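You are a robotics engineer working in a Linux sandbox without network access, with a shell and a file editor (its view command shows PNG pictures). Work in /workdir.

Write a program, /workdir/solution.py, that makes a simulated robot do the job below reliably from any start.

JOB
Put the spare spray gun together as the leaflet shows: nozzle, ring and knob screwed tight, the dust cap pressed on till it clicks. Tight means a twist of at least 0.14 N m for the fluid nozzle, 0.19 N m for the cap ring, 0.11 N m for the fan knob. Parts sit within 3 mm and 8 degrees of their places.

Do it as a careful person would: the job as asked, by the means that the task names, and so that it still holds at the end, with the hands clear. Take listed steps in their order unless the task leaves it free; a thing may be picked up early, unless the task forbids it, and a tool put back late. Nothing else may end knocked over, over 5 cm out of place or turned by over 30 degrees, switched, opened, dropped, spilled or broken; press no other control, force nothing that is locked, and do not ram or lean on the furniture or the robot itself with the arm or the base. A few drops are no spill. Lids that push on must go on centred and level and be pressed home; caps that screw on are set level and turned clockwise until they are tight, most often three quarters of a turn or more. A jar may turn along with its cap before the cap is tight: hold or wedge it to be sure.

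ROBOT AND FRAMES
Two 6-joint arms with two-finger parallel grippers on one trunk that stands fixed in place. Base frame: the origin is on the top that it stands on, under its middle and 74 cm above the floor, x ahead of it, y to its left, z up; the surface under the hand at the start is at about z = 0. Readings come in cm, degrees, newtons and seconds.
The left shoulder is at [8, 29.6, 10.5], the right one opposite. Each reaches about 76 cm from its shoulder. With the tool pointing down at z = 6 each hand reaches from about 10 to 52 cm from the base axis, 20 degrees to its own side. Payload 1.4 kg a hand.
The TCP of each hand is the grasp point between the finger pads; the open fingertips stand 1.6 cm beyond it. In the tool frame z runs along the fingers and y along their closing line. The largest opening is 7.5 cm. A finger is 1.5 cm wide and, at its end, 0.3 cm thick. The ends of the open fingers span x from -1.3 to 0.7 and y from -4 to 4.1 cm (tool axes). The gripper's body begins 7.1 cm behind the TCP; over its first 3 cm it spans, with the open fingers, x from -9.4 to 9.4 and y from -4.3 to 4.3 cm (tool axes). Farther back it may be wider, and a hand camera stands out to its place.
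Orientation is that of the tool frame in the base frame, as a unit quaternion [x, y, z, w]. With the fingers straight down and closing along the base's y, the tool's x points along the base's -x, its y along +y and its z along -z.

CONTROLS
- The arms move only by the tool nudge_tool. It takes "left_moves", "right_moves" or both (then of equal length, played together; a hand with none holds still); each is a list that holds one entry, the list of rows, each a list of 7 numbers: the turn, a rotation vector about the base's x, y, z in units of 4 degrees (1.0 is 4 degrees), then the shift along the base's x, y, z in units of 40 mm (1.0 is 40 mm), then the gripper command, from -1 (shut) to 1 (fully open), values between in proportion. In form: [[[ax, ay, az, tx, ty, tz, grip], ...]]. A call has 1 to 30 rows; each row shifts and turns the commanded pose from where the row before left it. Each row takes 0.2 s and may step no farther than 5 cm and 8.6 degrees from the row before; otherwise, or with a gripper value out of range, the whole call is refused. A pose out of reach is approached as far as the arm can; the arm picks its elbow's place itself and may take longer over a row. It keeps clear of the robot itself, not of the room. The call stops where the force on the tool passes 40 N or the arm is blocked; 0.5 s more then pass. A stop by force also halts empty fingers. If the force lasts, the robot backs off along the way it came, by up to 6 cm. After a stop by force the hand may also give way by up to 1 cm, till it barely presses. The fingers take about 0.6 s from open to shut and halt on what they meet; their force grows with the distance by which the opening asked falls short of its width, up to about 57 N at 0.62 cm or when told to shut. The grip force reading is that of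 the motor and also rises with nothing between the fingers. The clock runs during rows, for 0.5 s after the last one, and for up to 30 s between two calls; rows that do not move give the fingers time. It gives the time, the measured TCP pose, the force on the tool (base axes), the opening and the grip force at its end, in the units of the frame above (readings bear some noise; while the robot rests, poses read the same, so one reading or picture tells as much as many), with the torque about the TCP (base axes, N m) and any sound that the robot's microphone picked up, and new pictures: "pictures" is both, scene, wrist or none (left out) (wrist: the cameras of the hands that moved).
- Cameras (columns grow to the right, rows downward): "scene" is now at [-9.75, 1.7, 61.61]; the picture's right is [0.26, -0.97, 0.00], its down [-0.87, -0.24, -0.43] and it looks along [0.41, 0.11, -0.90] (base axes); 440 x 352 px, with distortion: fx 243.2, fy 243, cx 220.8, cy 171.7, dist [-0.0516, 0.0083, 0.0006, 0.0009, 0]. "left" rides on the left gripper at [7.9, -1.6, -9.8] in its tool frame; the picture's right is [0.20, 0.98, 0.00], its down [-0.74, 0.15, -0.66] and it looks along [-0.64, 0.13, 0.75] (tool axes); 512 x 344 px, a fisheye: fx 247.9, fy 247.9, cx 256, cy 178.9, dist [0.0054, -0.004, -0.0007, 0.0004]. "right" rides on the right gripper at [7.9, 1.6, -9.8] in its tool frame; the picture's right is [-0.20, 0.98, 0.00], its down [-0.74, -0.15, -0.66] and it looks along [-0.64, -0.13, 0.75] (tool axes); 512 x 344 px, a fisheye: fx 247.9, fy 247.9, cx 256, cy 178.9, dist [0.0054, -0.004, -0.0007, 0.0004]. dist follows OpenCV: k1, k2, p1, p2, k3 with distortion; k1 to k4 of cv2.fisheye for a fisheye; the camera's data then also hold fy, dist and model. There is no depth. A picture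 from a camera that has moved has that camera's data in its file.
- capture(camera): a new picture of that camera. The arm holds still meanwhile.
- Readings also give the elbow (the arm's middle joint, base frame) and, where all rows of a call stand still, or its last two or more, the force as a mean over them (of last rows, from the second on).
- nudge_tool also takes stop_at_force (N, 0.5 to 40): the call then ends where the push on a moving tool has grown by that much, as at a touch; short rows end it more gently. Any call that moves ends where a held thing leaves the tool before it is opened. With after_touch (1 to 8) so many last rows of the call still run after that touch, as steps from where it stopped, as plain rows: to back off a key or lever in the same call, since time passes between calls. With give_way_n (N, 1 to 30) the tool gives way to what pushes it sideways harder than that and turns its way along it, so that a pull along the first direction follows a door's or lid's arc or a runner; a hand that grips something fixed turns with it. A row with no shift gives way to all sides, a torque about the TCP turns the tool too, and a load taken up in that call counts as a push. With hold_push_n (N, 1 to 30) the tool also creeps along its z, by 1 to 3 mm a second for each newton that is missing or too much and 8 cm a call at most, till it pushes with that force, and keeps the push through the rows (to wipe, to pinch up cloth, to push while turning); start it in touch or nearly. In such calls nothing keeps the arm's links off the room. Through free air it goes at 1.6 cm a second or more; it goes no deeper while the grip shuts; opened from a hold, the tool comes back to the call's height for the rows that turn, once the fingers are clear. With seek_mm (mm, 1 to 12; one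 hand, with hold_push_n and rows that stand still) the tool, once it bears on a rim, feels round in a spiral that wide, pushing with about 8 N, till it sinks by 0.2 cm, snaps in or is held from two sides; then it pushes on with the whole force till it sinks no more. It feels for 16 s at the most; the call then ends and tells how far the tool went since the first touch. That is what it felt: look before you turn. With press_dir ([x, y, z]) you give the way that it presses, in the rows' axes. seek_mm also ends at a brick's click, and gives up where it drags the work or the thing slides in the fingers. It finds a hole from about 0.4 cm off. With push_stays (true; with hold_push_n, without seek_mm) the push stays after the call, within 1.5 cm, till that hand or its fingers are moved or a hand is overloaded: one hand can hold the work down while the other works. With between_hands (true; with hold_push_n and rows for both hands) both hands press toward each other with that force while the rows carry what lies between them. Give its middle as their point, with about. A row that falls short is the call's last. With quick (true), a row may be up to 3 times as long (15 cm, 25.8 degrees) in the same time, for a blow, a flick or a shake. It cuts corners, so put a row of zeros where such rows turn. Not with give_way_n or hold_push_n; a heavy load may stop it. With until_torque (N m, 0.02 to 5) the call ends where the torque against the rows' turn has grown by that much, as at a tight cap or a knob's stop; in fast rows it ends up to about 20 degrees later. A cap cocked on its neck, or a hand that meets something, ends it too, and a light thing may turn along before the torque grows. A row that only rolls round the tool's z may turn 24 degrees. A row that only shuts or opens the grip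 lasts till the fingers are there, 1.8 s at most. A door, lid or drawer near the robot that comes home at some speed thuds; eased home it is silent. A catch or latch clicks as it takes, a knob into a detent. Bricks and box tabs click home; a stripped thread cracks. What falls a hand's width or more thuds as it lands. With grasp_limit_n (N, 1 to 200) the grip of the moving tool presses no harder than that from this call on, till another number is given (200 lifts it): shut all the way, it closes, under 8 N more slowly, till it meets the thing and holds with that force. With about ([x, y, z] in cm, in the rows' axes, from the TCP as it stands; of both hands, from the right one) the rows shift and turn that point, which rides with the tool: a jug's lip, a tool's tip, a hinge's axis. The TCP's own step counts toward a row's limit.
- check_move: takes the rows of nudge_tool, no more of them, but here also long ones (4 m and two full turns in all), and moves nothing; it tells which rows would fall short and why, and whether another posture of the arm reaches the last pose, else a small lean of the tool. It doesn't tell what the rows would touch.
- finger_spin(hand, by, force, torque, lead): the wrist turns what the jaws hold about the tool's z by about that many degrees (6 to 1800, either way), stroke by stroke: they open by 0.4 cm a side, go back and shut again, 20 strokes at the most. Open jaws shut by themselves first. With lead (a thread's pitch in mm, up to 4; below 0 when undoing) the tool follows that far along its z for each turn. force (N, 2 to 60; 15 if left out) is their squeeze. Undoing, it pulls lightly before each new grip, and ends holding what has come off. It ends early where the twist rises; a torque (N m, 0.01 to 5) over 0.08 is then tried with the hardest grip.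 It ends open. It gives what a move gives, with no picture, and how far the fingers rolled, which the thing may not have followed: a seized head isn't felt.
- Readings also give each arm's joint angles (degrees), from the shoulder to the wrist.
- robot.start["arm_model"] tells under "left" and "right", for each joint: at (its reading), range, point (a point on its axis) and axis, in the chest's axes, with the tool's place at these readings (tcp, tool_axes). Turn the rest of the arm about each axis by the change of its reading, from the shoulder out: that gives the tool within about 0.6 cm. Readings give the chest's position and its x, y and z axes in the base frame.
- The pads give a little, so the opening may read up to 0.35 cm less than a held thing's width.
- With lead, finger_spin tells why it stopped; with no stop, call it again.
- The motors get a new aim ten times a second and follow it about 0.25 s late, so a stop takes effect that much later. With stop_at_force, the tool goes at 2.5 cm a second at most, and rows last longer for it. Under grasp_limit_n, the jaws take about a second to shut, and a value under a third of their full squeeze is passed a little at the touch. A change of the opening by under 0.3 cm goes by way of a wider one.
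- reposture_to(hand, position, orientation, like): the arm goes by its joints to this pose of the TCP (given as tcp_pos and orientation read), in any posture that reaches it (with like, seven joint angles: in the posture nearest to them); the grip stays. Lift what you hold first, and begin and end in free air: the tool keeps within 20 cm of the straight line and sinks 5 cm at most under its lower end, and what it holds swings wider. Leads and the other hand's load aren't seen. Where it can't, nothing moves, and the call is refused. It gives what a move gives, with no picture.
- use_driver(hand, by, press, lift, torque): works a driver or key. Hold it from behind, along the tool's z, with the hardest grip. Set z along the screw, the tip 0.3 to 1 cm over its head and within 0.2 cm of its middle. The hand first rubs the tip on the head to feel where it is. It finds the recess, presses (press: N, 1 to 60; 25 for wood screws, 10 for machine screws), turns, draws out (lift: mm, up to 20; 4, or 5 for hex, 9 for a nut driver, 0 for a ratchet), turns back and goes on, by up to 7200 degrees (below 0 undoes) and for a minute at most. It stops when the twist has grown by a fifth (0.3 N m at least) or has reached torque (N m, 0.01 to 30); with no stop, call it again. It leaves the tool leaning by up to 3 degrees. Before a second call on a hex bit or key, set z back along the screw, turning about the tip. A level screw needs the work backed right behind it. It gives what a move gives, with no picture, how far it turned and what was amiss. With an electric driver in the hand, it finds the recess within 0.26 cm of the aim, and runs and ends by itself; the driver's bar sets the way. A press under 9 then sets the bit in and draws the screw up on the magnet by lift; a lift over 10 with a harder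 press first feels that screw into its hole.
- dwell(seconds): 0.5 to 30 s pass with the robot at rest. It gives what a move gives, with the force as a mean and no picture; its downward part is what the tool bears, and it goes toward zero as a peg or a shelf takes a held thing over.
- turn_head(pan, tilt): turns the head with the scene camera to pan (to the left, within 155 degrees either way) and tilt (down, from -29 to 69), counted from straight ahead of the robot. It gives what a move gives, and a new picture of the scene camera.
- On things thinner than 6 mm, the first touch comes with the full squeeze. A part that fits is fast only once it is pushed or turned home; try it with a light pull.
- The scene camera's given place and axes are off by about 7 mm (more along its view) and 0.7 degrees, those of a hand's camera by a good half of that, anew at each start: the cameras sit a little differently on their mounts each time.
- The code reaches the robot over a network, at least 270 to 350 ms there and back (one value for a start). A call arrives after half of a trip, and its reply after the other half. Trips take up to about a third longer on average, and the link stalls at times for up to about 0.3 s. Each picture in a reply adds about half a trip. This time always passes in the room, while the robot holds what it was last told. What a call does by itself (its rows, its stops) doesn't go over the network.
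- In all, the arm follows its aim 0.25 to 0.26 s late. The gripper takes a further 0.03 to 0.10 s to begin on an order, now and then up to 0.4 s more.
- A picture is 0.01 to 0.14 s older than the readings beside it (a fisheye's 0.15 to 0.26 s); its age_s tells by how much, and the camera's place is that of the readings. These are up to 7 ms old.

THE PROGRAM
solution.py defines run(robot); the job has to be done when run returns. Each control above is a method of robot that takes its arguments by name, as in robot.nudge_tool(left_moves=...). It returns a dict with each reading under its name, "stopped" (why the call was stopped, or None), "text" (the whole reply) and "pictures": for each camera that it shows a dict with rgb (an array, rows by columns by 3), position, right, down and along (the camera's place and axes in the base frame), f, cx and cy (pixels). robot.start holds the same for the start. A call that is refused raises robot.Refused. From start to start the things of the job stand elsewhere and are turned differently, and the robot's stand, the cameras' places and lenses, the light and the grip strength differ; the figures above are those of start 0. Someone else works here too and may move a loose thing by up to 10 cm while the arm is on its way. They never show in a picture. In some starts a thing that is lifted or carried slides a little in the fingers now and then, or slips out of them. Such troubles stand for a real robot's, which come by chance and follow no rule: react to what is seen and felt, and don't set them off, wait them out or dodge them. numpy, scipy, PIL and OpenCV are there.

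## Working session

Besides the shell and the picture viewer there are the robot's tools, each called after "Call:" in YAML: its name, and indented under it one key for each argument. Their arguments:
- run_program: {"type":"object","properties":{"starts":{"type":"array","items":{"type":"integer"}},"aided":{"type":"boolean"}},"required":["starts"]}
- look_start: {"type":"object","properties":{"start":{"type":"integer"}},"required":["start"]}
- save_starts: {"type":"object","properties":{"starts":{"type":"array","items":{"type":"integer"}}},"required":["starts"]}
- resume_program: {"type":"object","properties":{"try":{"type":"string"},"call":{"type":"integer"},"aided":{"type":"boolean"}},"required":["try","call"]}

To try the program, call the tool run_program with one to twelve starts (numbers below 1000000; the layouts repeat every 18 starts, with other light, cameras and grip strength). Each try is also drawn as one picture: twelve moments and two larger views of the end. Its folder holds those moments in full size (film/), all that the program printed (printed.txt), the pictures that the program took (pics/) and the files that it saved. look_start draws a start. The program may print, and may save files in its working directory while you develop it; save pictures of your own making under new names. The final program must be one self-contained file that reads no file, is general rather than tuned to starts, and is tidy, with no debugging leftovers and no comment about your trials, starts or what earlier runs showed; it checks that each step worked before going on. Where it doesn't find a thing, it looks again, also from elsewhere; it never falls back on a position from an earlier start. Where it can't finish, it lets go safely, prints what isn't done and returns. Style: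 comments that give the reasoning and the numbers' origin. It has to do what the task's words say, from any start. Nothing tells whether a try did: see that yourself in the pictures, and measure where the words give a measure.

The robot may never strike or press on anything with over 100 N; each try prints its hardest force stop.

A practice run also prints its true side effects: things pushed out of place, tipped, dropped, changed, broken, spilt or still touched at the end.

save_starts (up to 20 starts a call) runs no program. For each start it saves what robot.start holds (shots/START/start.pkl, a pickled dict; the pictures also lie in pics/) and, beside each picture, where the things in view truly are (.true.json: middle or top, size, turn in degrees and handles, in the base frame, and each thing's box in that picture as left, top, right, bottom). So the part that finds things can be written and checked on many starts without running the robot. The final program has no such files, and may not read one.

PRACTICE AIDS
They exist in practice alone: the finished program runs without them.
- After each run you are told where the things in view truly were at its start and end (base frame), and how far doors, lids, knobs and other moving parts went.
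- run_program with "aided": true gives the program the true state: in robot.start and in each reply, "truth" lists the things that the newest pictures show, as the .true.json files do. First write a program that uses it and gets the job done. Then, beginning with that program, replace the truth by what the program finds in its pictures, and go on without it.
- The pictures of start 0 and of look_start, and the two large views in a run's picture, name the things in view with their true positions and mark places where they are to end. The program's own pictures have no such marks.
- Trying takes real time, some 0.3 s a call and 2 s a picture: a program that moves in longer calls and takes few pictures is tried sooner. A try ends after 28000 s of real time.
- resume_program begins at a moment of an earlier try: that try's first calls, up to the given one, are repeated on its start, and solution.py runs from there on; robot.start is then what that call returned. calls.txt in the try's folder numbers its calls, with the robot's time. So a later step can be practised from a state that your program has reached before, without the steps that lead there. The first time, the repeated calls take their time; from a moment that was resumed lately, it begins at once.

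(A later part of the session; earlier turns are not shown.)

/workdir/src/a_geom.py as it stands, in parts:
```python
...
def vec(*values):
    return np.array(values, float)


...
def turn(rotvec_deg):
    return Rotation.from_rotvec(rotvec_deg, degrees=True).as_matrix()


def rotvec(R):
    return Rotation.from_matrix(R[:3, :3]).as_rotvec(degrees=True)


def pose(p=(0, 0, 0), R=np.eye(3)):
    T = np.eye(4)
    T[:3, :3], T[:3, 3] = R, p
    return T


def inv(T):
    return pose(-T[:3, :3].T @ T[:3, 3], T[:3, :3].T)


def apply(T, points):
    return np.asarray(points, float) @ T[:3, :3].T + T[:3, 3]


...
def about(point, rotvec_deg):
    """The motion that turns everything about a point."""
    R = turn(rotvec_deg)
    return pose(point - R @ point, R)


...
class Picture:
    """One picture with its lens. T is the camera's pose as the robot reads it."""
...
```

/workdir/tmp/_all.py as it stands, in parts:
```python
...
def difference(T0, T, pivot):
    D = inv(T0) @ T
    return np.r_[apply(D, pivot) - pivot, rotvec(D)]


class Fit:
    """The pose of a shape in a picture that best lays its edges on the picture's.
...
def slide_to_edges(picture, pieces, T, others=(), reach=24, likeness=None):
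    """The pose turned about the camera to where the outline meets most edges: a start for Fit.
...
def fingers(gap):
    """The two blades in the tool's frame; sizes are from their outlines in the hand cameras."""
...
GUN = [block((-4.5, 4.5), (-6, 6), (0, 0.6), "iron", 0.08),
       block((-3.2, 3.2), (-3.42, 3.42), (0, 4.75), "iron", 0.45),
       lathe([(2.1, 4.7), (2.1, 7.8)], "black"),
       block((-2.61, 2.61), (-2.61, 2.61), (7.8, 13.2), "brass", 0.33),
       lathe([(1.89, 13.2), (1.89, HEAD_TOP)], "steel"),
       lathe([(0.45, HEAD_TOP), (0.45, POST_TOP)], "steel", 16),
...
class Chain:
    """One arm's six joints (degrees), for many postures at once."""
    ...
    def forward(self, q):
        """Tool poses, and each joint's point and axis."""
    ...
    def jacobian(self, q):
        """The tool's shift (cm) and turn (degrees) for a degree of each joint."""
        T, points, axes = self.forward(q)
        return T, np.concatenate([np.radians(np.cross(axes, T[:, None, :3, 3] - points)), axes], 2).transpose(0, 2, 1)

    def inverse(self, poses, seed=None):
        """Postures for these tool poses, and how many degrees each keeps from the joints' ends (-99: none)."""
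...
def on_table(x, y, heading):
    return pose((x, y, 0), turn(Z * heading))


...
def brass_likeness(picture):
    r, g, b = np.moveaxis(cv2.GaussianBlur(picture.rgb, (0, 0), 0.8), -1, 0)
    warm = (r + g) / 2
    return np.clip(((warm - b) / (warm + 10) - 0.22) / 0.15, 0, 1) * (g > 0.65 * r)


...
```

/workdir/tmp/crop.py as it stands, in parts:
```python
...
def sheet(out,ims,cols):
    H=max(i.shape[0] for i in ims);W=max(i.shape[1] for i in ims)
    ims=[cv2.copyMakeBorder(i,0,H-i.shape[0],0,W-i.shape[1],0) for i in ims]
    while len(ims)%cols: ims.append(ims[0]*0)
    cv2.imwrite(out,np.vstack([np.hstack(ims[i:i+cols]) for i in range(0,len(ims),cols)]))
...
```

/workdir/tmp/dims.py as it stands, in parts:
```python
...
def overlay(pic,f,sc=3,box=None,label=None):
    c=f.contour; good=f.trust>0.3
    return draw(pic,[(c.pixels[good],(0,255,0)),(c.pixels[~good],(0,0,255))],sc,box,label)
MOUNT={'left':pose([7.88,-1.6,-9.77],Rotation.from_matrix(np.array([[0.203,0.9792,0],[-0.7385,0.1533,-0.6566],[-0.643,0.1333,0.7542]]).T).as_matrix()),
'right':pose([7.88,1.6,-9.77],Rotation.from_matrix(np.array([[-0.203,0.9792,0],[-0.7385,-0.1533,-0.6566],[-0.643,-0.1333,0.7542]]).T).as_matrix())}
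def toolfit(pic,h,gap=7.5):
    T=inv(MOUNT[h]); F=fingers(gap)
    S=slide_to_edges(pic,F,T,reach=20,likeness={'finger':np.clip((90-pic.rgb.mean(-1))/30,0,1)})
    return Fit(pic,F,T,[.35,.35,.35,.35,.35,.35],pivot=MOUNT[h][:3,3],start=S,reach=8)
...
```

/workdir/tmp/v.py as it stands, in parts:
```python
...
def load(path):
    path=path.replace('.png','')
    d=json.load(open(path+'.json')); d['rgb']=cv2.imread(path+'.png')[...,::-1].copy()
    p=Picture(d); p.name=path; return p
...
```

```bash
cd /workdir/tmp; cat >> v.py <<'EOF'
def loadlog(run):
    L=pickle.load(open(f'/workdir/runs/{run}/log.pkl','rb'))
    for r in [L['start']]+[c[2] for c in L['calls']]:
        for v in r['pictures'].values(): v['rgb']=cv2.imdecode(v['rgb'],cv2.IMREAD_UNCHANGED)
    return L
EOF
cat > k1.py <<'EOF'
from dims import *
import sys
GUNS={7:(24.75,3.09,-.45),2:(31.17,2.61,-.6),0:(29.88,18.23,-.27),17:(37.5,-22.15,45.4),9:(25.2,4.08,-.2),10:(29.78,-14.13,45.6)}
def one(s):
    L=loadlog(f'007_start{s}'); st=L['start']; out=[]
    G=on_table(*GUNS[s])
    for h in ('left','right'):
        c=Chain(st,h); given=inv(c.tool)@Picture(st['pictures'][h]).T
        corr=np.eye(4); ims=[]
        for i,(n,kw,r) in enumerate(L['calls']):
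            if h not in r['pictures']: continue
            pic=Picture(r['pictures'][h]); q0=np.array(r[h+'_joint angles'])[c.JOINTS]
            q=c.inverse(pic.T@inv(given),q0)[0][0]
            tf=toolfit(pic,h,r[h+'_finger_gap']); oth=[(fingers(r[h+'_finger_gap']),tf.T)]
            best=None
            for cc in (np.eye(4),corr):
                prior=cc@inv(pic.T)@G
                S=slide_to_edges(pic,GUN,prior,oth,reach=36,likeness={'brass':brass_likeness(pic)})
                f=Fit(pic,GUN,prior,(2,2,2,4,4,5),oth,(0,0,12),start=S,reach=9)
                f=Fit(pic,GUN,prior,(2,2,2,4,4,5),oth,(0,0,12),start=f.T,reach=5)
                if best is None or f.support>best.support: best=f
            f=best
            if f.support>.6: corr=f.T@inv(inv(pic.T)@G)
            out.append(dict(s=s,h=h,i=i,q=q,q0=q0,aim=r['aim'],T=f.T,cov=f.cov,support=f.support,count=f.count,tool=tf.T,toolcov=tf.cov,tsup=tf.support,given=given,camT=pic.T,fr=r.get('friction'),gap=r[h+'_finger_gap']))
            if 'friction' not in r: ims.append(cv2.resize(overlay(pic,f,2,(0,0,512,344),f'{i} {f.support:.2f}'),None,fx=.35,fy=.35,interpolation=cv2.INTER_AREA))
        sheet(f'k_{s}_{h}.png',ims,5)
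    return out
from multiprocessing import Pool
with Pool(2) as p: R=p.map(one,list(GUNS))
pickle.dump(sum(R,[]),open('k1.pkl','wb'))
for o in R[0]:
    W=o['camT']@o['T']; print(o['h'],o['i'],o['q'],(o['q']-o['q0']).max().round(2),round(o['support'],2),apply(W,(0,0,15)),rotvec(W),inv(o['tool'])[:3,3])
EOF
export OMP_NUM_THREADS=1; time python k1.py
```

```text
left 2 [ 49.14   8.64  73.84  84.88  65.99 -62.92] 0.34 0.91 [25.22  5.58 14.45] [0.99 4.9  1.01] [ 7.51 -1.49 -9.83]
left 3 [ 50.37   4.6   79.93  75.82  71.17 -41.43] 0.3 0.96 [25.22  5.5  14.36] [0.94 4.72 0.83] [ 7.5  -1.49 -9.86]
left 4 [ 52.45   1.56  83.83  70.05  79.77 -20.54] 0.26 0.94 [25.22  5.44 14.27] [1.   4.11 0.78] [ 7.51 -1.49 -9.83]
left 5 [54.82  0.59 84.93 68.15 89.49 -0.5 ] 0.19 0.92 [25.27  5.37 14.22] [0.86 3.95 0.62] [ 7.51 -1.49 -9.82]
left 6 [57.35  0.52 84.7  69.15 99.77 19.78] 0.12 0.94 [25.34  5.3  14.22] [0.83 3.9  0.7 ] [ 7.51 -1.5  -9.83]
left 7 [ 59.37   3.56  80.83  75.31 108.2   40.61] 0.06 0.94 [25.42  5.23 14.28] [0.8  3.63 0.95] [ 7.51 -1.48 -9.82]
left 8 [ 60.64   8.65  74.26  84.91 114.07  62.78] 0.06 0.94 [25.54  5.18 14.4 ] [0.93 3.43 1.29] [ 7.5  -1.49 -9.81]
left 9 [ 67.53   1.64  93.37  78.55 103.31  62.06] 0.14 0.97 [25.84  5.42 14.26] [1.49 3.38 1.39] [ 7.51 -1.49 -9.82]
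left 10 [62.94 -4.06 95.02 78.93 96.6  32.5 ] 0.04 0.98 [25.74  5.67 14.1 ] [1.53 3.69 1.42] [ 7.51 -1.49 -9.82]
left 11 [ 55.31 -19.01 116.79  52.15  90.28   0.37] 0.19 0.95 [25.79  5.24 13.76] [1.07 4.09 0.64] [ 7.5  -1.49 -9.83]
left 12 [ 43.93 -14.12 110.14  60.92  74.4  -32.84] 0.28 0.9 [25.62  5.18 14.  ] [0.84 4.76 0.76] [ 7.51 -1.49 -9.83]
left 13 [ 33.43  -3.81  97.65  74.8   59.37 -68.35] 0.39 0.94 [25.5   5.02 14.56] [0.17 5.08 1.33] [ 7.51 -1.49 -9.85]
left 14 [ 82.51 -36.99 124.62  69.16 123.19  52.95] 0.02 0.95 [26.43  5.49 13.11] [1.89 2.77 0.82] [ 7.5  -1.5  -9.84]
left 15 [ 81.34 -18.93 126.58  53.44 123.69  58.42] 0.07 0.97 [26.67  5.31 13.57] [1.72 2.97 1.14] [ 7.51 -1.49 -9.82]
left 16 [ 87.6  -23.58 131.37  52.64 116.76  51.12] 0.02 0.97 [26.57  5.4  13.48] [2.07 2.29 0.94] [ 7.51 -1.49 -9.82]
left 17 [ 89.3  -22.05 123.48  72.73 118.96  78.5 ] 0.05 0.98 [26.78  5.57 13.62] [2.08 2.43 1.16] [ 7.5  -1.49 -9.82]
left 18 [ 74.52 -12.35 111.2   65.58 104.17  39.74] 0.15 0.98 [26.24  5.65 13.76] [1.93 3.31 1.31] [ 7.51 -1.49 -9.83]
left 19 [ 89.58 -28.52 126.21  65.12 105.57  41.83] 0.08 0.98 [26.64  5.77 13.39] [2.55 2.48 1.2 ] [ 7.51 -1.49 -9.84]
left 20 [ 17.92 -24.62 119.35  74.91  72.26 -60.32] 0.28 0.97 [25.81  4.45 14.33] [-0.58  4.94  1.42] [ 7.51 -1.49 -9.82]
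left 21 [ 54.88 -11.01  95.13  66.78  89.67  -0.32] 0.19 0.94 [25.26  5.38 13.92] [0.87 4.27 0.47] [ 7.51 -1.49 -9.83]
left 22 [ 54.9  -11.    95.12  66.76  89.68  -0.32] 0.2 0.94 [25.26  5.37 13.91] [0.88 4.26 0.49] [ 7.51 -1.49 -9.83]
left 25 [ 55.56 -10.32  95.24  67.14  91.02   1.05] 0.18 0.96 [25.32  5.37 13.87] [0.99 4.07 0.51] [ 7.5  -1.5  -9.83]
left 28 [ 55.26 -10.91  95.5   65.35  90.63  -0.37] 0.09 0.95 [25.4   5.49 13.89] [0.95 4.25 0.73] [ 7.51 -1.49 -9.82]
left 31 [ 54.43 -11.33  95.43  67.21  89.07  -1.18] 0.17 0.97 [25.34  5.47 13.86] [0.94 4.32 0.72] [ 7.51 -1.49 -9.83]
left 34 [ 54.89 -10.5   94.73  65.15  88.69   1.15] 0.1 0.97 [25.22  5.36 13.91] [0.98 4.36 0.41] [ 7.51 -1.49 -9.83]
left 37 [ 55.78 -11.14  94.19  66.54  90.37   0.33] 0.16 0.94 [25.28  5.43 13.86] [1.03 4.17 0.4 ] [ 7.51 -1.49 -9.83]
left 40 [ 55.25 -11.09  94.41  66.61  90.97  -1.36] 0.21 0.94 [25.42  5.47 13.85] [1.04 4.21 0.79] [ 7.51 -1.49 -9.82]
left 43 [ 54.45 -10.28  95.1   65.41  90.29   0.32] 0.12 0.96 [25.37  5.45 13.93] [0.96 4.33 0.73] [ 7.51 -1.49 -9.83]
left 46 [ 54.6  -11.15  95.72  67.23  88.39   0.74] 0.15 0.96 [25.26  5.42 13.95] [0.71 4.24 0.5 ] [ 7.5  -1.49 -9.83]
left 49 [ 55.51 -11.21  95.15  65.12  88.83  -1.32] 0.09 0.97 [25.24  5.41 13.87] [1.02 4.15 0.34] [ 7.5  -1.49 -9.82]
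left 52 [ 55.2  -10.34  94.46  67.02  90.84  -0.64] 0.16 0.96 [25.42  5.52 13.92] [1.05 4.19 0.84] [ 7.51 -1.49 -9.82]
left 55 [ 54.24 -11.21  94.27  66.08  90.91   1.08] 0.09 0.96 [25.36  5.41 13.83] [0.88 4.31 0.79] [ 7.51 -1.49 -9.84]
right 59 [ 64.14  15.7   66.2   77.72 107.92  40.54] 0.22 0.96 [25.51  2.79 14.99] [-2.41  0.23  1.77] [ 7.25  1.5  -9.46]
right 60 [ 62.9   13.02  70.83  71.32 100.21  20.45] 0.25 0.94 [25.8   2.55 14.97] [-2.23  0.12  1.51] [ 7.28  1.49 -9.52]
right 61 [60.89 12.11 72.26 69.59 90.49  0.46] 0.29 0.94 [25.97  2.45 14.87] [-1.89 -0.12  1.78] [ 7.25  1.5  -9.45]
right 62 [ 58.82  12.24  71.23  71.06  80.54 -19.3 ] 0.33 0.93 [26.22  2.49 14.75] [-1.84 -0.1   1.52] [ 7.25  1.5  -9.44]
right 63 [ 57.26  15.4   66.42  77.71  72.31 -39.97] 0.62 0.93 [26.4   2.53 14.82] [-2.51 -0.    1.63] [ 7.23  1.5  -9.49]
right 64 [ 45.42   7.86  86.32  73.06  63.58 -61.74] 0.72 0.94 [26.12  2.66 14.61] [-1.24  0.1   1.59] [ 7.25  1.5  -9.47]
right 65 [ 48.81  -5.88  98.17  64.04  72.79 -33.34] 0.37 0.94 [25.73  2.73 14.34] [-1.9   0.12  1.68] [ 7.23  1.48 -9.46]
right 66 [ 60.44 -11.33 109.3   49.93  89.46  -0.14] 0.44 0.96 [25.68  2.85 14.44] [-2.08 -0.41  1.4 ] [ 7.25  1.51 -9.46]
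right 67 [65.95  7.81 81.48 79.99 95.54 29.75] 0.25 0.96 [25.45  2.99 15.04] [-2.02  0.07  2.07] [ 7.23  1.51 -9.45]
right 68 [ 73.87  -4.93 100.09  70.99  99.    32.21] 0.27 0.98 [25.61  3.17 14.88] [-2.01 -0.39  1.83] [ 7.24  1.5  -9.44]
right 69 [ 70.75  -3.44 103.77  67.34 101.45  44.24] 0.25 0.97 [25.6   3.33 14.84] [-2.09 -0.08  1.62] [ 7.24  1.51 -9.44]
right 70 [ 31.81 -15.23 110.28  69.19  63.54 -57.94] 0.38 0.95 [25.47  2.95 13.9 ] [-1.73  0.56  1.59] [ 7.24  1.5  -9.45]
right 71 [ 70.15 -26.25 130.31  61.82 100.13  35.92] 0.55 1.0 [25.13  3.65 14.36] [-2.16 -0.11  1.92] [ 7.24  1.5  -9.44]
right 72 [ 28.36 -15.83 130.21  45.54  57.89 -56.24] 0.41 0.99 [25.47  3.19 13.94] [-1.92  0.42  1.4 ] [ 7.22  1.49 -9.47]
right 73 [ 47.87 -17.29 123.59  46.51  76.72 -23.39] 0.37 0.98 [25.46  3.09 14.19] [-1.9   0.09  1.84] [ 7.24  1.5  -9.44]
right 74 [ 81.69 -42.29 133.15  56.03 110.39  29.04] 0.79 0.97 [25.79  3.23 14.08] [-2.29 -1.19  1.49] [ 7.25  1.5  -9.44]
right 75 [60.98 -1.02 86.26 64.38 90.54  0.77] 0.38 0.94 [25.92  2.48 14.62] [-2.19 -0.21  1.36] [ 7.24  1.51 -9.44]
right 76 [60.97 -1.01 86.22 64.4  90.53  0.76] 0.37 0.93 [25.93  2.48 14.62] [-2.18 -0.21  1.35] [ 7.24  1.5  -9.44]
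right 79 [61.34  0.12 86.28 65.68 91.36  1.48] 0.34 0.94 [25.87  2.63 14.71] [-2.06 -0.58  1.54] [ 7.24  1.5  -9.44]
right 82 [60.83 -0.65 86.39 63.64 90.87 -0.32] 0.33 0.95 [25.94  2.45 14.71] [-1.97 -0.28  1.39] [ 7.24  1.51 -9.44]
right 85 [60.14 -0.56 85.64 66.41 89.16 -0.96] 0.34 0.95 [25.89  2.49 14.61] [-2.05 -0.08  1.37] [ 7.24  1.5  -9.45]
right 88 [60.63  0.25 84.88 64.13 88.93  1.68] 0.43 0.92 [25.77  2.59 14.64] [-2.04 -0.13  1.56] [ 7.24  1.5  -9.44]
right 91 [61.49 -0.5  84.91 65.23 90.54  0.65] 0.39 0.93 [25.82  2.51 14.7 ] [-2.05 -0.24  1.56] [ 7.24  1.5  -9.44]
right 94 [60.89 -0.52 84.87 65.6  91.36 -1.07] 0.39 0.93 [25.99  2.42 14.58] [-2.23 -0.27  1.29] [ 7.25  1.5  -9.44]
right 97 [60.17  0.15 85.78 64.05 90.58  0.98] 0.37 0.94 [25.78  2.52 14.6 ] [-2.09  0.09  1.45] [ 7.24  1.5  -9.44]
right 100 [60.38 -0.45 86.28 66.09 88.93  1.25] 0.38 0.92 [25.7   2.59 14.66] [-2.09 -0.17  1.67] [ 7.25  1.5  -9.45]
right 103 [61.36 -0.6  85.71 64.12 89.4  -0.76] 0.36 0.93 [25.85  2.55 14.65] [-2.12 -0.21  1.55] [ 7.25  1.5  -9.45]
right 106 [60.88  0.22 84.79 66.15 90.91  0.04] 0.38 0.95 [25.95  2.43 14.65] [-2.17 -0.21  1.24] [ 7.24  1.5  -9.44]
right 109 [60.09 -0.39 84.5  64.77 91.33  1.55] 0.39 0.94 [25.9   2.44 14.61] [-2.   -0.22  1.35] [ 7.24  1.5  -9.45]
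real	0m33.116s
user	1m2.091s
sys	0m2.405s
```

```bash
cd /workdir/tmp; cat > k2.py <<'EOF'
from dims import *
O=pickle.load(open('k1.pkl','rb'))
logs={}
for o in O:
    s,h=o['s'],o['h']
    if s not in logs: logs[s]=loadlog(f'007_start{s}')
    L=logs[s]; r=L['calls'][o['i']][2]; c=Chain(L['start'],h)
    Tr=pose(r[h+'_tcp_pos'],Rotation.from_quat(r[h+'_orientation']).as_matrix())
    T,J=c.jacobian(o['q0']); T=T[0]; J=J[0]
    e=np.r_[Tr[:3,3]-T[:3,3],rotvec(Tr[:3,:3]@T[:3,:3].T)]
    W=np.diag(1/vec(.006,.006,.006,.035,.035,.035)**2)
    dq=np.linalg.solve(J.T@W@J+np.eye(6)/.03**2,J.T@W@e)
    o['q']=o['q0']+dq; o['Tr']=Tr; o['chain']=c
    if s==7 and o['fr'] is None:
        M=inv(Tr)@o['camT']; print(h,o['i'],dq,e-J@dq,M[:3,3],rotvec(M[:3,:3]@MOUNT[h][:3,:3].T))
pickle.dump(O,open('k2.pkl','wb'))
EOF
python k2.py
```

```text
left 2 [-0.02  0.01 -0.04 -0.    0.01  0.  ] [ 0.   -0.    0.01  0.07  0.05 -0.01] [ 7.79 -1.59 -9.72] [-0.08 -0.02  0.15]
left 3 [-0.02  0.   -0.02 -0.02  0.03 -0.04] [ 0.    0.    0.    0.01 -0.02 -0.05] [ 7.76 -1.62 -9.71] [-0.04 -0.04 -0.01]
left 4 [ 0.03 -0.01 -0.01 -0.   -0.01  0.02] [-0.   -0.    0.    0.01 -0.    0.02] [ 7.77 -1.62 -9.7 ] [ 0.03 -0.01  0.05]
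left 5 [ 0.   -0.01 -0.04  0.   -0.01 -0.01] [ 0.   -0.    0.01  0.04  0.05 -0.02] [ 7.78 -1.67 -9.7 ] [-0.05 -0.1   0.06]
left 6 [ 0.06  0.03  0.01  0.02  0.03 -0.01] [-0.   -0.    0.    0.09 -0.05  0.02] [ 7.8  -1.66 -9.72] [ 0.11 -0.03  0.04]
left 7 [-0.    0.03  0.02 -0.01 -0.01  0.02] [-0.   -0.   -0.   -0.01 -0.01  0.03] [ 7.82 -1.73 -9.75] [ 0.02 -0.07  0.06]
left 8 [ 0.04  0.02  0.05  0.01 -0.01 -0.01] [-0.    0.   -0.01 -0.05 -0.04 -0.04] [ 7.82 -1.77 -9.76] [ 0.   -0.02  0.02]
left 9 [ 0.03  0.03 -0.01 -0.01  0.02 -0.02] [ 0.   -0.    0.    0.05 -0.03 -0.03] [ 7.82 -1.74 -9.75] [0.03 0.01 0.04]
left 10 [ 0.   -0.   -0.05 -0.01 -0.   -0.  ] [ 0.   -0.    0.    0.04  0.02 -0.  ] [ 7.81 -1.7  -9.75] [ 0.04 -0.13  0.08]
left 11 [-0.02  0.02  0.02 -0.01 -0.02 -0.03] [ 0.    0.   -0.   -0.05  0.04 -0.06] [ 7.76 -1.7  -9.75] [-0.11 -0.03  0.08]
left 12 [-0.03 -0.01  0.01  0.03  0.04 -0.  ] [ 0.    0.    0.    0.04 -0.    0.  ] [ 7.77 -1.63 -9.71] [ 0.03 -0.09  0.05]
left 13 [ 0.03  0.03 -0.   -0.03  0.    0.01] [-0.   -0.01 -0.    0.03 -0.02  0.04] [ 7.77 -1.56 -9.74] [ 0.03 -0.03  0.05]
left 14 [ 0.03  0.01 -0.01 -0.04 -0.01  0.  ] [-0.   -0.   -0.   -0.01 -0.02 -0.01] [ 7.79 -1.71 -9.74] [ 0.04 -0.04  0.04]
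left 15 [-0.02 -0.02 -0.   -0.01  0.03 -0.01] [ 0.    0.   -0.   -0.02 -0.03 -0.01] [ 7.82 -1.76 -9.76] [ 0.04 -0.01  0.05]
left 16 [ 0.02 -0.01 -0.05 -0.03  0.02 -0.03] [ 0.   -0.    0.    0.01 -0.03 -0.04] [ 7.81 -1.72 -9.75] [ 0.04 -0.03  0.03]
left 17 [-0.01  0.05  0.   -0.03 -0.    0.02] [-0.   -0.01 -0.    0.03 -0.02  0.04] [ 7.81 -1.7  -9.79] [ 0.07 -0.01  0.08]
left 18 [ 0.03  0.03  0.   -0.01 -0.03 -0.02] [ 0.   -0.   -0.    0.01  0.05 -0.04] [ 7.79 -1.72 -9.75] [-0.07 -0.08  0.06]
left 19 [-0.02  0.02  0.04 -0.    0.01  0.01] [ 0.    0.   -0.   -0.02 -0.    0.02] [ 7.78 -1.69 -9.76] [-0.01 -0.04  0.06]
left 20 [-0.03  0.   -0.01 -0.02 -0.02  0.01] [ 0.    0.   -0.   -0.07  0.02  0.  ] [ 7.74 -1.61 -9.76] [-0.05  0.07  0.15]
left 21 [-0.04 -0.01  0.01  0.    0.   -0.  ] [ 0.    0.   -0.   -0.03  0.01 -0.01] [ 7.75 -1.67 -9.75] [-0.02 -0.03  0.11]
right 59 [-0.01  0.04 -0.02 -0.05 -0.02 -0.01] [ 0.    0.   -0.    0.02  0.03  0.03] [ 8.03  1.52 -9.88] [ 0.07 -0.05  0.05]
right 60 [-0.05  0.07  0.02 -0.03 -0.03  0.04] [ 0.    0.   -0.    0.03  0.07 -0.02] [ 8.03  1.61 -9.83] [ 0.1  -0.11 -0.02]
right 61 [-0.03 -0.    0.02  0.02  0.01 -0.04] [ 0.   -0.   -0.    0.02 -0.    0.05] [ 8.03  1.69 -9.83] [ 0.1 -0.   0.1]
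right 62 [-0.03  0.   -0.02 -0.03  0.05 -0.04] [ 0.    0.   -0.   -0.01 -0.05  0.02] [ 8.02  1.75 -9.83] [ 0.01 -0.01  0.09]
right 63 [ 0.01 -0.03 -0.02 -0.02 -0.02  0.04] [-0.    0.    0.    0.03 -0.   -0.06] [ 7.98  1.76 -9.82] [ 0.07  0.05 -0.08]
right 64 [ 0.02  0.01  0.04  0.04 -0.01  0.01] [-0.   -0.   -0.   -0.01  0.01  0.  ] [ 7.97  1.77 -9.78] [ 0.1  -0.03  0.03]
right 65 [-0.03  0.01  0.02  0.01  0.01 -0.04] [ 0.   -0.   -0.    0.01  0.01  0.05] [ 8.01  1.76 -9.83] [ 0.1  -0.01  0.04]
right 66 [ 0.02 -0.01  0.03  0.05  0.   -0.01] [-0.   -0.    0.   -0.02 -0.01  0.  ] [ 8.04  1.67 -9.84] [ 0.04 -0.02  0.05]
right 67 [-0.   -0.01  0.   -0.   -0.01 -0.01] [ 0.   -0.   -0.    0.02  0.02  0.02] [ 8.06  1.6  -9.81] [ 0.05 -0.08  0.06]
right 68 [-0.01  0.04  0.02 -0.03  0.02 -0.03] [ 0.    0.   -0.    0.02 -0.01  0.04] [ 8.04  1.58 -9.83] [0.08 0.04 0.04]
right 69 [ 0.01 -0.04 -0.05 -0.   -0.   -0.03] [ 0.   -0.    0.   -0.    0.01  0.04] [ 8.01  1.61 -9.79] [ 0.05 -0.04  0.11]
right 70 [ 0.02  0.03  0.04 -0.02 -0.05  0.  ] [-0.    0.   -0.01  0.07  0.   -0.  ] [ 7.97  1.74 -9.83] [ 0.07  0.13 -0.01]
right 71 [-0.03  0.07  0.02 -0.07 -0.    0.01] [ 0.01  0.01 -0.01 -0.    0.05  0.  ] [ 8.08  1.61 -9.83] [ 0.02 -0.11 -0.03]
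right 72 [ 0.02  0.03  0.03 -0.01  0.02 -0.04] [ 0.   -0.   -0.   -0.01 -0.02  0.04] [ 7.99  1.77 -9.86] [ 0.08 -0.05  0.09]
right 73 [-0.03  0.01  0.06 -0.    0.    0.01] [-0.   -0.   -0.01  0.06 -0.03 -0.02] [ 7.99  1.69 -9.86] [ 0.03  0.06 -0.02]
right 74 [ 0.02 -0.02 -0.03 -0.03 -0.02 -0.01] [0.   0.   0.   0.02 0.03 0.04] [ 8.03  1.61 -9.89] [ 0.08 -0.02 -0.  ]
right 75 [ 0.02  0.02 -0.02 -0.02 -0.   -0.02] [ 0.    0.    0.   -0.03  0.01  0.03] [ 8.03  1.67 -9.85] [ 0.08 -0.03  0.04]
```

```bash
cd /workdir/tmp; cat > k3.py <<'EOF'
from dims import *
from scipy.optimize import least_squares
import sys
O=pickle.load(open('k2.pkl','rb'))
GUNS={7:(24.75,3.09,-.45),2:(31.17,2.61,-.6),0:(29.88,18.23,-.27),17:(37.5,-22.15,45.4),9:(25.2,4.08,-.2),10:(29.78,-14.13,45.6)}
PV=vec(0,0,12)
def torque(c,q):
    T,p,ax=c.forward(q)
    masses=[((p[:,1]+p[:,2])/2,.8,1),((p[:,2]+p[:,3])/2,.9,2),(p[:,4],.4,3),(apply_(T,(-3.5,0,-10)),.9,5)]
    tau=np.zeros((len(T),6))
    for P,m,last in masses:
        for j in range(last+1): tau[:,j]+=(np.cross(P-p[:,j],-Z*m*.0981)*ax[:,j]).sum(1)
    return tau
def apply_(T,v): return T[:,:3,:3]@np.array(v,float)+T[:,:3,3]
def fit(s,model,show=False):
    obs={h:[o for o in O if o['s']==s and o['h']==h and o['support']>.75 and o['count']>120] for h in('left','right')}
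    names=[]; sig=[]
    for h in obs:
        for k,n,sd in [('off',6,3),('mnt',3,.4),('mr',3,.5),('sag',6,1),('bl',6,.3),('gs',6,1),('base',2,.5),('sc',6,.02)]:
            if k in model or k in('off','mnt','mr'):
                names+=[(h,k)]*n; sig+=[sd]*n
    sig=np.array(sig); 
    def get(x,h,k,n=6):
        i=[j for j,a in enumerate(names) if a==(h,k)]; return x[3:][i] if i else np.zeros(n)
    pre={}
    for h,oo in obs.items():
        c=oo[0]['chain']; q=np.array([o['q'] for o in oo]); pre[h]=c,q,torque(c,q),np.clip((np.array([o['aim'] for o in oo])-q)/.3,-1,1)
    def res(x,raw=False):
        G=on_table(*(vec(*GUNS[s])+x[:3])); out=[x[:3]/vec(1,1,2),x[3:]/sig]; R={}
        for h,oo in obs.items():
            c,q,tau,dr=pre[h]
            M=MOUNT[h]@pose(get(x,h,'mnt'),turn(get(x,h,'mr')))
            B=pose(R=turn(np.r_[get(x,h,'base',2),0])); B=about(c.base,np.r_[get(x,h,'base',2),0])
            T=B@c.forward(q+get(x,h,'off')+get(x,h,'sag')*tau+get(x,h,'bl')*dr+get(x,h,'gs')*np.tanh(tau/.05)+get(x,h,'sc')*(q-q.mean(0)))[0]@M
            R[h]=[]
            for o,C in zip(oo,T):
                d=difference(o['T'],inv(C)@G,PV); R[h].append(d)
                out.append(np.linalg.solve(np.linalg.cholesky(o['cov']+np.diag(vec(.03,.03,.03,.1,.1,.1)**2)),d))
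            o=oo[2]; d=difference(o['tool'],inv(M),MOUNT[h][:3,3]); out.append(np.linalg.solve(np.linalg.cholesky(o['toolcov']+np.diag(vec(.03,.03,.03,.1,.1,.1)**2)),d))
            R[h+'t']=d
        return R if raw else np.concatenate(out)
    r=least_squares(res,np.zeros(3+len(sig)),loss='soft_l1',max_nfev=12); R=res(r.x,True)
    print(s,model,'cost',round(r.cost,1),'gun',vec(*GUNS[s])+r.x[:3])
    for h in obs:
        print('  ',h,len(obs[h]),'rms',np.sqrt((np.array(R[h])**2).mean(0)),' '.join(f'{k}{get(r.x,h,k)}' for k in ['off',*model,'mnt']))
        if show:
            for o,d in zip(obs[h],R[h]): print('     ',o['i'],o['q'],d,o['aim']-o['q'])
if __name__=='__main__':
    for s in (7,2,9,10):
        for m in ((),('sag',),('sag','bl'),('sag','gs'),('sag','bl','gs','base','sc')): fit(s,m)
EOF
export OMP_NUM_THREADS=1; time python k3.py
```

```text
7 () cost 255.7 gun [26.74  4.17 -0.29]
   left 32 rms [0.08 0.08 0.06 0.32 0.3  0.18] off[ 0.89  0.15 -0.78 -2.59  1.57 -0.84] mnt[-0.04  0.14  0.17]
   right 28 rms [0.09 0.08 0.08 0.2  0.16 0.14] off[-0.27  0.44 -0.54 -1.49 -0.77  1.11] mnt[0.29 0.16 0.65]
7 ('sag',) cost 601.7 gun [26.56  4.18  0.28]
   left 32 rms [0.16 0.13 0.09 0.37 0.69 0.23] off[ 0.58  0.33 -0.22 -1.05  1.17 -0.63] sag[-0.   -0.01 -0.42 -0.29  0.12  0.  ] mnt[-0.2  -0.31  0.35]
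   right 28 rms [0.13 0.14 0.11 0.27 0.25 0.95] off[-0.08  0.08 -0.09 -0.56 -0.59  1.32] sag[-0.   -0.02 -0.14 -0.27  0.03  0.  ] mnt[ 0.37 -0.12  0.88]
7 ('sag', 'bl') cost 1129.4 gun [25.72  3.77 -0.11]
   left 32 rms [0.36 0.16 0.19 0.51 2.61 0.33] off[ 0.54  0.17 -0.13 -0.35 -0.01 -0.35] sag[ 0.    0.22 -0.54 -0.19  0.04  0.  ] bl[-0.11  0.02  0.   -0.01  0.03 -0.04] mnt[-0.35 -0.06  0.32]
   right 28 rms [0.11 0.21 0.14 0.35 0.24 1.47] off[ 0.23 -0.03 -0.03 -0.18 -0.56  0.49] sag[-0.    0.   -0.19 -0.15 -0.01  0.  ] bl[-0.18 -0.01 -0.01 -0.02 -0.02 -0.02] mnt[ 0.35 -0.29  0.35]
7 ('sag', 'gs') cost 454.9 gun [26.77  4.2   0.12]
   left 32 rms [0.11 0.11 0.1  0.37 0.4  0.16] off[ 0.67  0.17 -0.19 -0.89  1.52 -0.72] sag[-0.   -0.05 -0.23 -0.14  0.05  0.  ] gs[ 0.    0.17 -0.19 -0.89  0.3   0.01] mnt[-0.18 -0.13  0.37]
   right 28 rms [0.1  0.13 0.11 0.25 0.2  0.77] off[-0.11  0.05 -0.08 -0.46 -0.61  1.28] sag[ 0.    0.   -0.07 -0.17  0.    0.  ] gs[-0.    0.05 -0.08 -0.45  0.22  0.01] mnt[0.27 0.1  0.94]
7 ('sag', 'bl', 'gs', 'base', 'sc') cost 3257.3 gun [25.23  3.21 -0.39]
   left 32 rms [0.49 1.24 0.43 1.16 2.91 0.92] off[ 0.22 -0.02 -0.08 -0.08 -0.13 -0.02] sag[-0.   -0.07 -0.38 -0.05  0.    0.  ] bl[ 0.03  0.02 -0.02  0.02 -0.01  0.01] gs[ 0.   -0.02 -0.08 -0.08  0.02  0.  ] base[ 0.05 -0.08] sc[ 0.01  0.07  0.    0.02  0.   -0.  ] mnt[-0.3   0.01  0.02]
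   right 28 rms [0.42 0.27 0.15 1.32 0.43 2.36] off[ 0.17 -0.01 -0.01 -0.02 -0.18  0.07] sag[-0.   -0.05 -0.05 -0.02 -0.   -0.  ] bl[ 0.03  0.   -0.   -0.   -0.02 -0.01] gs[-0.   -0.01 -0.01 -0.02 -0.02 -0.  ] base[ 0.01 -0.02] sc[0.03 0.03 0.01 0.02 0.03 0.04] mnt[ 0.26 -0.05  0.01]
2 () cost 429.6 gun [31.35  3.92 -1.44]
   left 29 rms [0.16 0.16 0.09 0.42 0.25 0.82] off[ 0.63 -0.39 -1.23 -2.62 -0.3   1.54] mnt[-0.6  -0.   -0.44]
   right 30 rms [0.1  0.07 0.1  0.11 0.11 0.18] off[-1.19  0.45  0.03 -0.08 -1.01  0.63] mnt[ 0.33 -0.14  0.17]
2 ('sag',) cost 1158.0 gun [31.33  3.6  -0.59]
   left 29 rms [0.25 0.39 0.14 0.8  0.45 2.49] off[ 0.4   0.01 -0.15 -0.3  -0.42  0.28] sag[-0.    0.09 -0.68 -0.19  0.03 -0.  ] mnt[-0.64 -0.27  0.04]
   right 30 rms [0.22 0.15 0.19 0.23 0.93 0.38] off[-0.39  0.02  0.02 -0.04 -0.07  0.27] sag[ 0.    0.02  0.11 -0.02  0.01  0.  ] mnt[-0.17 -0.16  0.04]
2 ('sag', 'bl') cost 1124.1 gun [31.33  3.59 -0.59]
   left 29 rms [0.24 0.37 0.13 0.81 0.45 2.51] off[ 0.4   0.01 -0.15 -0.3  -0.42  0.26] sag[-0.    0.09 -0.68 -0.19  0.03 -0.  ] bl[-0.08  0.07  0.05 -0.04 -0.08  0.04] mnt[-0.65 -0.26  0.04]
   right 30 rms [0.21 0.15 0.19 0.24 0.94 0.4 ] off[-0.38  0.02  0.02 -0.03 -0.06  0.26] sag[-0.    0.03  0.1  -0.02  0.01  0.  ] bl[-0.14 -0.01 -0.01  0.01  0.01  0.04] mnt[-0.16 -0.16  0.03]
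2 ('sag', 'gs') cost 1619.9 gun [31.29  3.37 -0.59]
   left 29 rms [0.23 0.65 0.36 0.89 0.36 2.5 ] off[ 0.31 -0.03 -0.12 -0.16 -0.29  0.14] sag[ 0.   -0.07 -0.55 -0.1   0.01 -0.  ] gs[-0.   -0.03 -0.12 -0.16  0.05 -0.  ] mnt[-0.51 -0.09 -0.01]
   right 30 rms [0.24 0.2  0.19 0.55 1.02 0.59] off[-0.31  0.    0.03  0.02  0.04  0.13] sag[-0.    0.01  0.15  0.01  0.    0.  ] gs[0.   0.   0.03 0.02 0.04 0.  ] mnt[-0.24 -0.07  0.  ]
2 ('sag', 'bl', 'gs', 'base', 'sc') cost 1874.1 gun [31.24  3.25 -0.59]
   left 29 rms [0.19 1.   0.31 1.03 0.42 2.45] off[ 0.24 -0.04 -0.1  -0.12 -0.22  0.1 ] sag[-0.   -0.16 -0.47 -0.08  0.   -0.  ] bl[-0.01  0.   -0.01  0.01  0.02  0.02] gs[ 0.   -0.04 -0.1  -0.12  0.02 -0.  ] base[ 0.02 -0.04] sc[ 0.02  0.04  0.   -0.05 -0.02 -0.  ] mnt[-0.4  -0.03  0.04]
   right 30 rms [0.29 0.18 0.19 0.67 0.85 0.69] off[-0.26 -0.    0.04  0.04  0.05  0.09] sag[ 0.   -0.01  0.21  0.03 -0.    0.  ] bl[-0.03 -0.   -0.01  0.02  0.01  0.02] gs[ 0.   -0.    0.04  0.04 -0.01  0.  ] base[0.1  0.11] sc[ 0.01  0.   -0.    0.02 -0.    0.  ] mnt[-0.25 -0.04 -0.01]
9 () cost 235.5 gun [26.42  4.11 -0.82]
   left 32 rms [0.08 0.07 0.1  0.25 0.28 0.19] off[ 1.22  0.14  0.3  -2.92  2.52 -0.9 ] mnt[-1.    0.22 -0.6 ]
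   right 27 rms [0.09 0.06 0.07 0.16 0.18 0.21] off[-0.39  0.51 -0.42 -0.38  0.13  2.27] mnt[ 0.21  0.24 -0.18]
9 ('sag',) cost 1205.7 gun [25.82  4.21 -0.03]
   left 32 rms [0.23 0.2  0.25 0.65 2.77 0.66] off[ 0.15  0.   -0.09 -0.08  0.39 -0.15] sag[-0.    0.24 -0.41 -0.04  0.03  0.  ] mnt[-0.77 -0.13 -0.32]
   right 27 rms [0.17 0.17 0.09 0.38 0.47 1.74] off[ 0.05 -0.04 -0.03 -0.06 -0.33  0.46] sag[ 0.    0.02 -0.11 -0.03  0.01  0.  ] mnt[ 0.31 -0.08 -0.14]
9 ('sag', 'bl') cost 477.3 gun [26.42  4.31  0.15]
   left 32 rms [0.13 0.15 0.13 0.5  0.64 0.27] off[ 0.22  0.12 -0.18 -0.71  1.91 -0.3 ] sag[ 0.    0.11 -0.35 -0.1   0.13  0.  ] bl[-0.22  0.02 -0.16 -0.08 -0.09  0.11] mnt[-1.2  -0.32 -0.33]
   right 27 rms [0.07 0.06 0.06 0.21 0.2  0.8 ] off[-0.5   0.21 -0.12 -0.44 -0.09  1.4 ] sag[-0.    0.04 -0.09  0.01  0.07  0.  ] bl[-0.19 -0.03  0.01 -0.05 -0.09 -0.2 ] mnt[ 0.4   0.18 -0.06]
9 ('sag', 'gs') cost 1445.7 gun [25.81  4.18 -0.08]
   left 32 rms [0.25 0.25 0.29 0.82 3.01 0.69] off[ 0.19 -0.   -0.07 -0.05  0.17 -0.09] sag[-0.    0.2  -0.36 -0.03  0.02  0.  ] gs[ 0.   -0.   -0.07 -0.05  0.13  0.  ] mnt[-0.64 -0.08 -0.22]
   right 27 rms [0.2  0.2  0.12 0.48 0.66 2.1 ] off[ 0.13 -0.03 -0.02 -0.04 -0.29  0.29] sag[ 0.    0.   -0.09 -0.02  0.   -0.  ] gs[-0.   -0.03 -0.02 -0.04  0.03 -0.  ] mnt[ 0.31 -0.08 -0.1 ]
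9 ('sag', 'bl', 'gs', 'base', 'sc') cost 2199.0 gun [25.6   4.13 -0.16]
   left 32 rms [0.47 0.51 0.31 1.12 3.03 0.69] off[ 0.15 -0.02 -0.04 -0.03 -0.05 -0.02] sag[ 0.   -0.08 -0.21 -0.02  0.   -0.  ] bl[-0.01 -0.    0.   -0.01  0.01  0.01] gs[ 0.   -0.02 -0.04 -0.03  0.   -0.  ] base[ 0.05 -0.09] sc[ 0.03  0.02 -0.02 -0.01 -0.01  0.  ] mnt[-0.28  0.01 -0.03]
   right 27 rms [0.31 0.13 0.14 0.63 1.25 2.55] off[ 0.15 -0.01 -0.01 -0.01 -0.15  0.07] sag[ 0.   -0.06 -0.03 -0.01 -0.   -0.  ] bl[-0.07 -0.02  0.01  0.    0.02 -0.03] gs[ 0.   -0.01 -0.01 -0.01 -0.02 -0.  ] base[ 0.01 -0.01] sc[ 0.02  0.01 -0.01 -0.02 -0.01  0.04] mnt[ 0.24 -0.03 -0.02]
10 () cost 359.4 gun [ 29.66 -14.36  45.39]
   left 23 rms [0.14 0.05 0.11 0.24 0.2  0.24] off[-0.38  0.33  0.07  0.3   0.68  1.04] mnt[-0.24 -0.39 -0.31]
   right 32 rms [0.08 0.11 0.15 0.22 0.28 0.2 ] off[-0.45  0.2   0.24  0.07 -1.76  1.25] mnt[ 0.24 -0.41 -0.43]
10 ('sag',) cost 569.0 gun [ 29.59 -14.41  45.63]
   left 23 rms [0.15 0.06 0.1  0.22 0.24 0.35] off[-0.43 -0.01  0.01  0.15  0.65  1.08] sag[-0.    0.03  0.02  0.22  0.04  0.  ] mnt[-0.3  -0.42 -0.3 ]
   right 32 rms [0.08 0.06 0.11 0.87 0.52 0.89] off[-0.74  0.16 -0.02  0.01 -1.92  1.57] sag[0.   0.07 0.09 0.14 0.02 0.  ] mnt[ 0.19 -0.29 -0.46]
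10 ('sag', 'bl') cost 559.7 gun [ 29.61 -14.44  45.65]
   left 23 rms [0.13 0.06 0.09 0.21 0.26 0.36] off[-0.48 -0.03  0.02  0.17  0.62  1.05] sag[-0.    0.04  0.01  0.15  0.03  0.  ] bl[-0.2  -0.05 -0.05 -0.05  0.01  0.05] mnt[-0.32 -0.44 -0.3 ]
   right 32 rms [0.06 0.12 0.11 0.84 0.5  0.82] off[-0.76  0.16 -0.01 -0.01 -1.92  1.48] sag[-0.    0.05  0.1   0.08  0.02  0.  ] bl[-0.44 -0.02 -0.02 -0.03 -0.12 -0.26] mnt[ 0.21 -0.3  -0.49]
10 ('sag', 'gs') cost 409.3 gun [ 29.58 -14.47  45.58]
   left 23 rms [0.14 0.06 0.09 0.23 0.19 0.41] off[-0.43 -0.02  0.    0.15  0.6   1.02] sag[-0.    0.05  0.01  0.26 -0.    0.  ] gs[ 0.   -0.02  0.    0.15  0.25  0.01] mnt[-0.37 -0.39 -0.21]
   right 32 rms [0.08 0.08 0.12 0.37 0.39 0.58] off[-0.61  0.16 -0.02 -0.05 -1.71  1.39] sag[ 0.    0.03  0.14  0.18 -0.    0.  ] gs[ 0.   -0.11 -0.02 -0.05  0.07  0.  ] mnt[ 0.23 -0.33 -0.46]
10 ('sag', 'bl', 'gs', 'base', 'sc') cost 2649.2 gun [ 29.78 -14.25  45.61]
   left 23 rms [0.76 0.25 0.23 0.56 0.42 2.86] off[-0.08  0.01  0.02  0.02  0.05  0.  ] sag[ 0.    0.09  0.09  0.02  0.   -0.  ] bl[ 0.   -0.01 -0.01 -0.   -0.    0.  ] gs[-0.    0.01  0.02  0.02  0.   -0.  ] base[0.01 0.01] sc[ 0.01 -0.03 -0.01  0.02 -0.02 -0.02] mnt[ 0.09 -0.01 -0.01]
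   right 32 rms [0.23 0.75 0.3  2.26 1.1  1.86] off[ 0.03  0.02  0.03  0.01 -0.06  0.03] sag[-0.    0.05  0.15  0.01  0.   -0.  ] bl[-0.    0.   -0.01  0.    0.   -0.01] gs[-0.    0.02  0.03  0.01  0.01 -0.  ] base[-0.    0.02] sc[-0.01 -0.01 -0.   -0.01 -0.04 -0.01] mnt[ 0.07 -0.08 -0.02]
real	0m43.738s
user	0m43.398s
sys	0m0.062s
```

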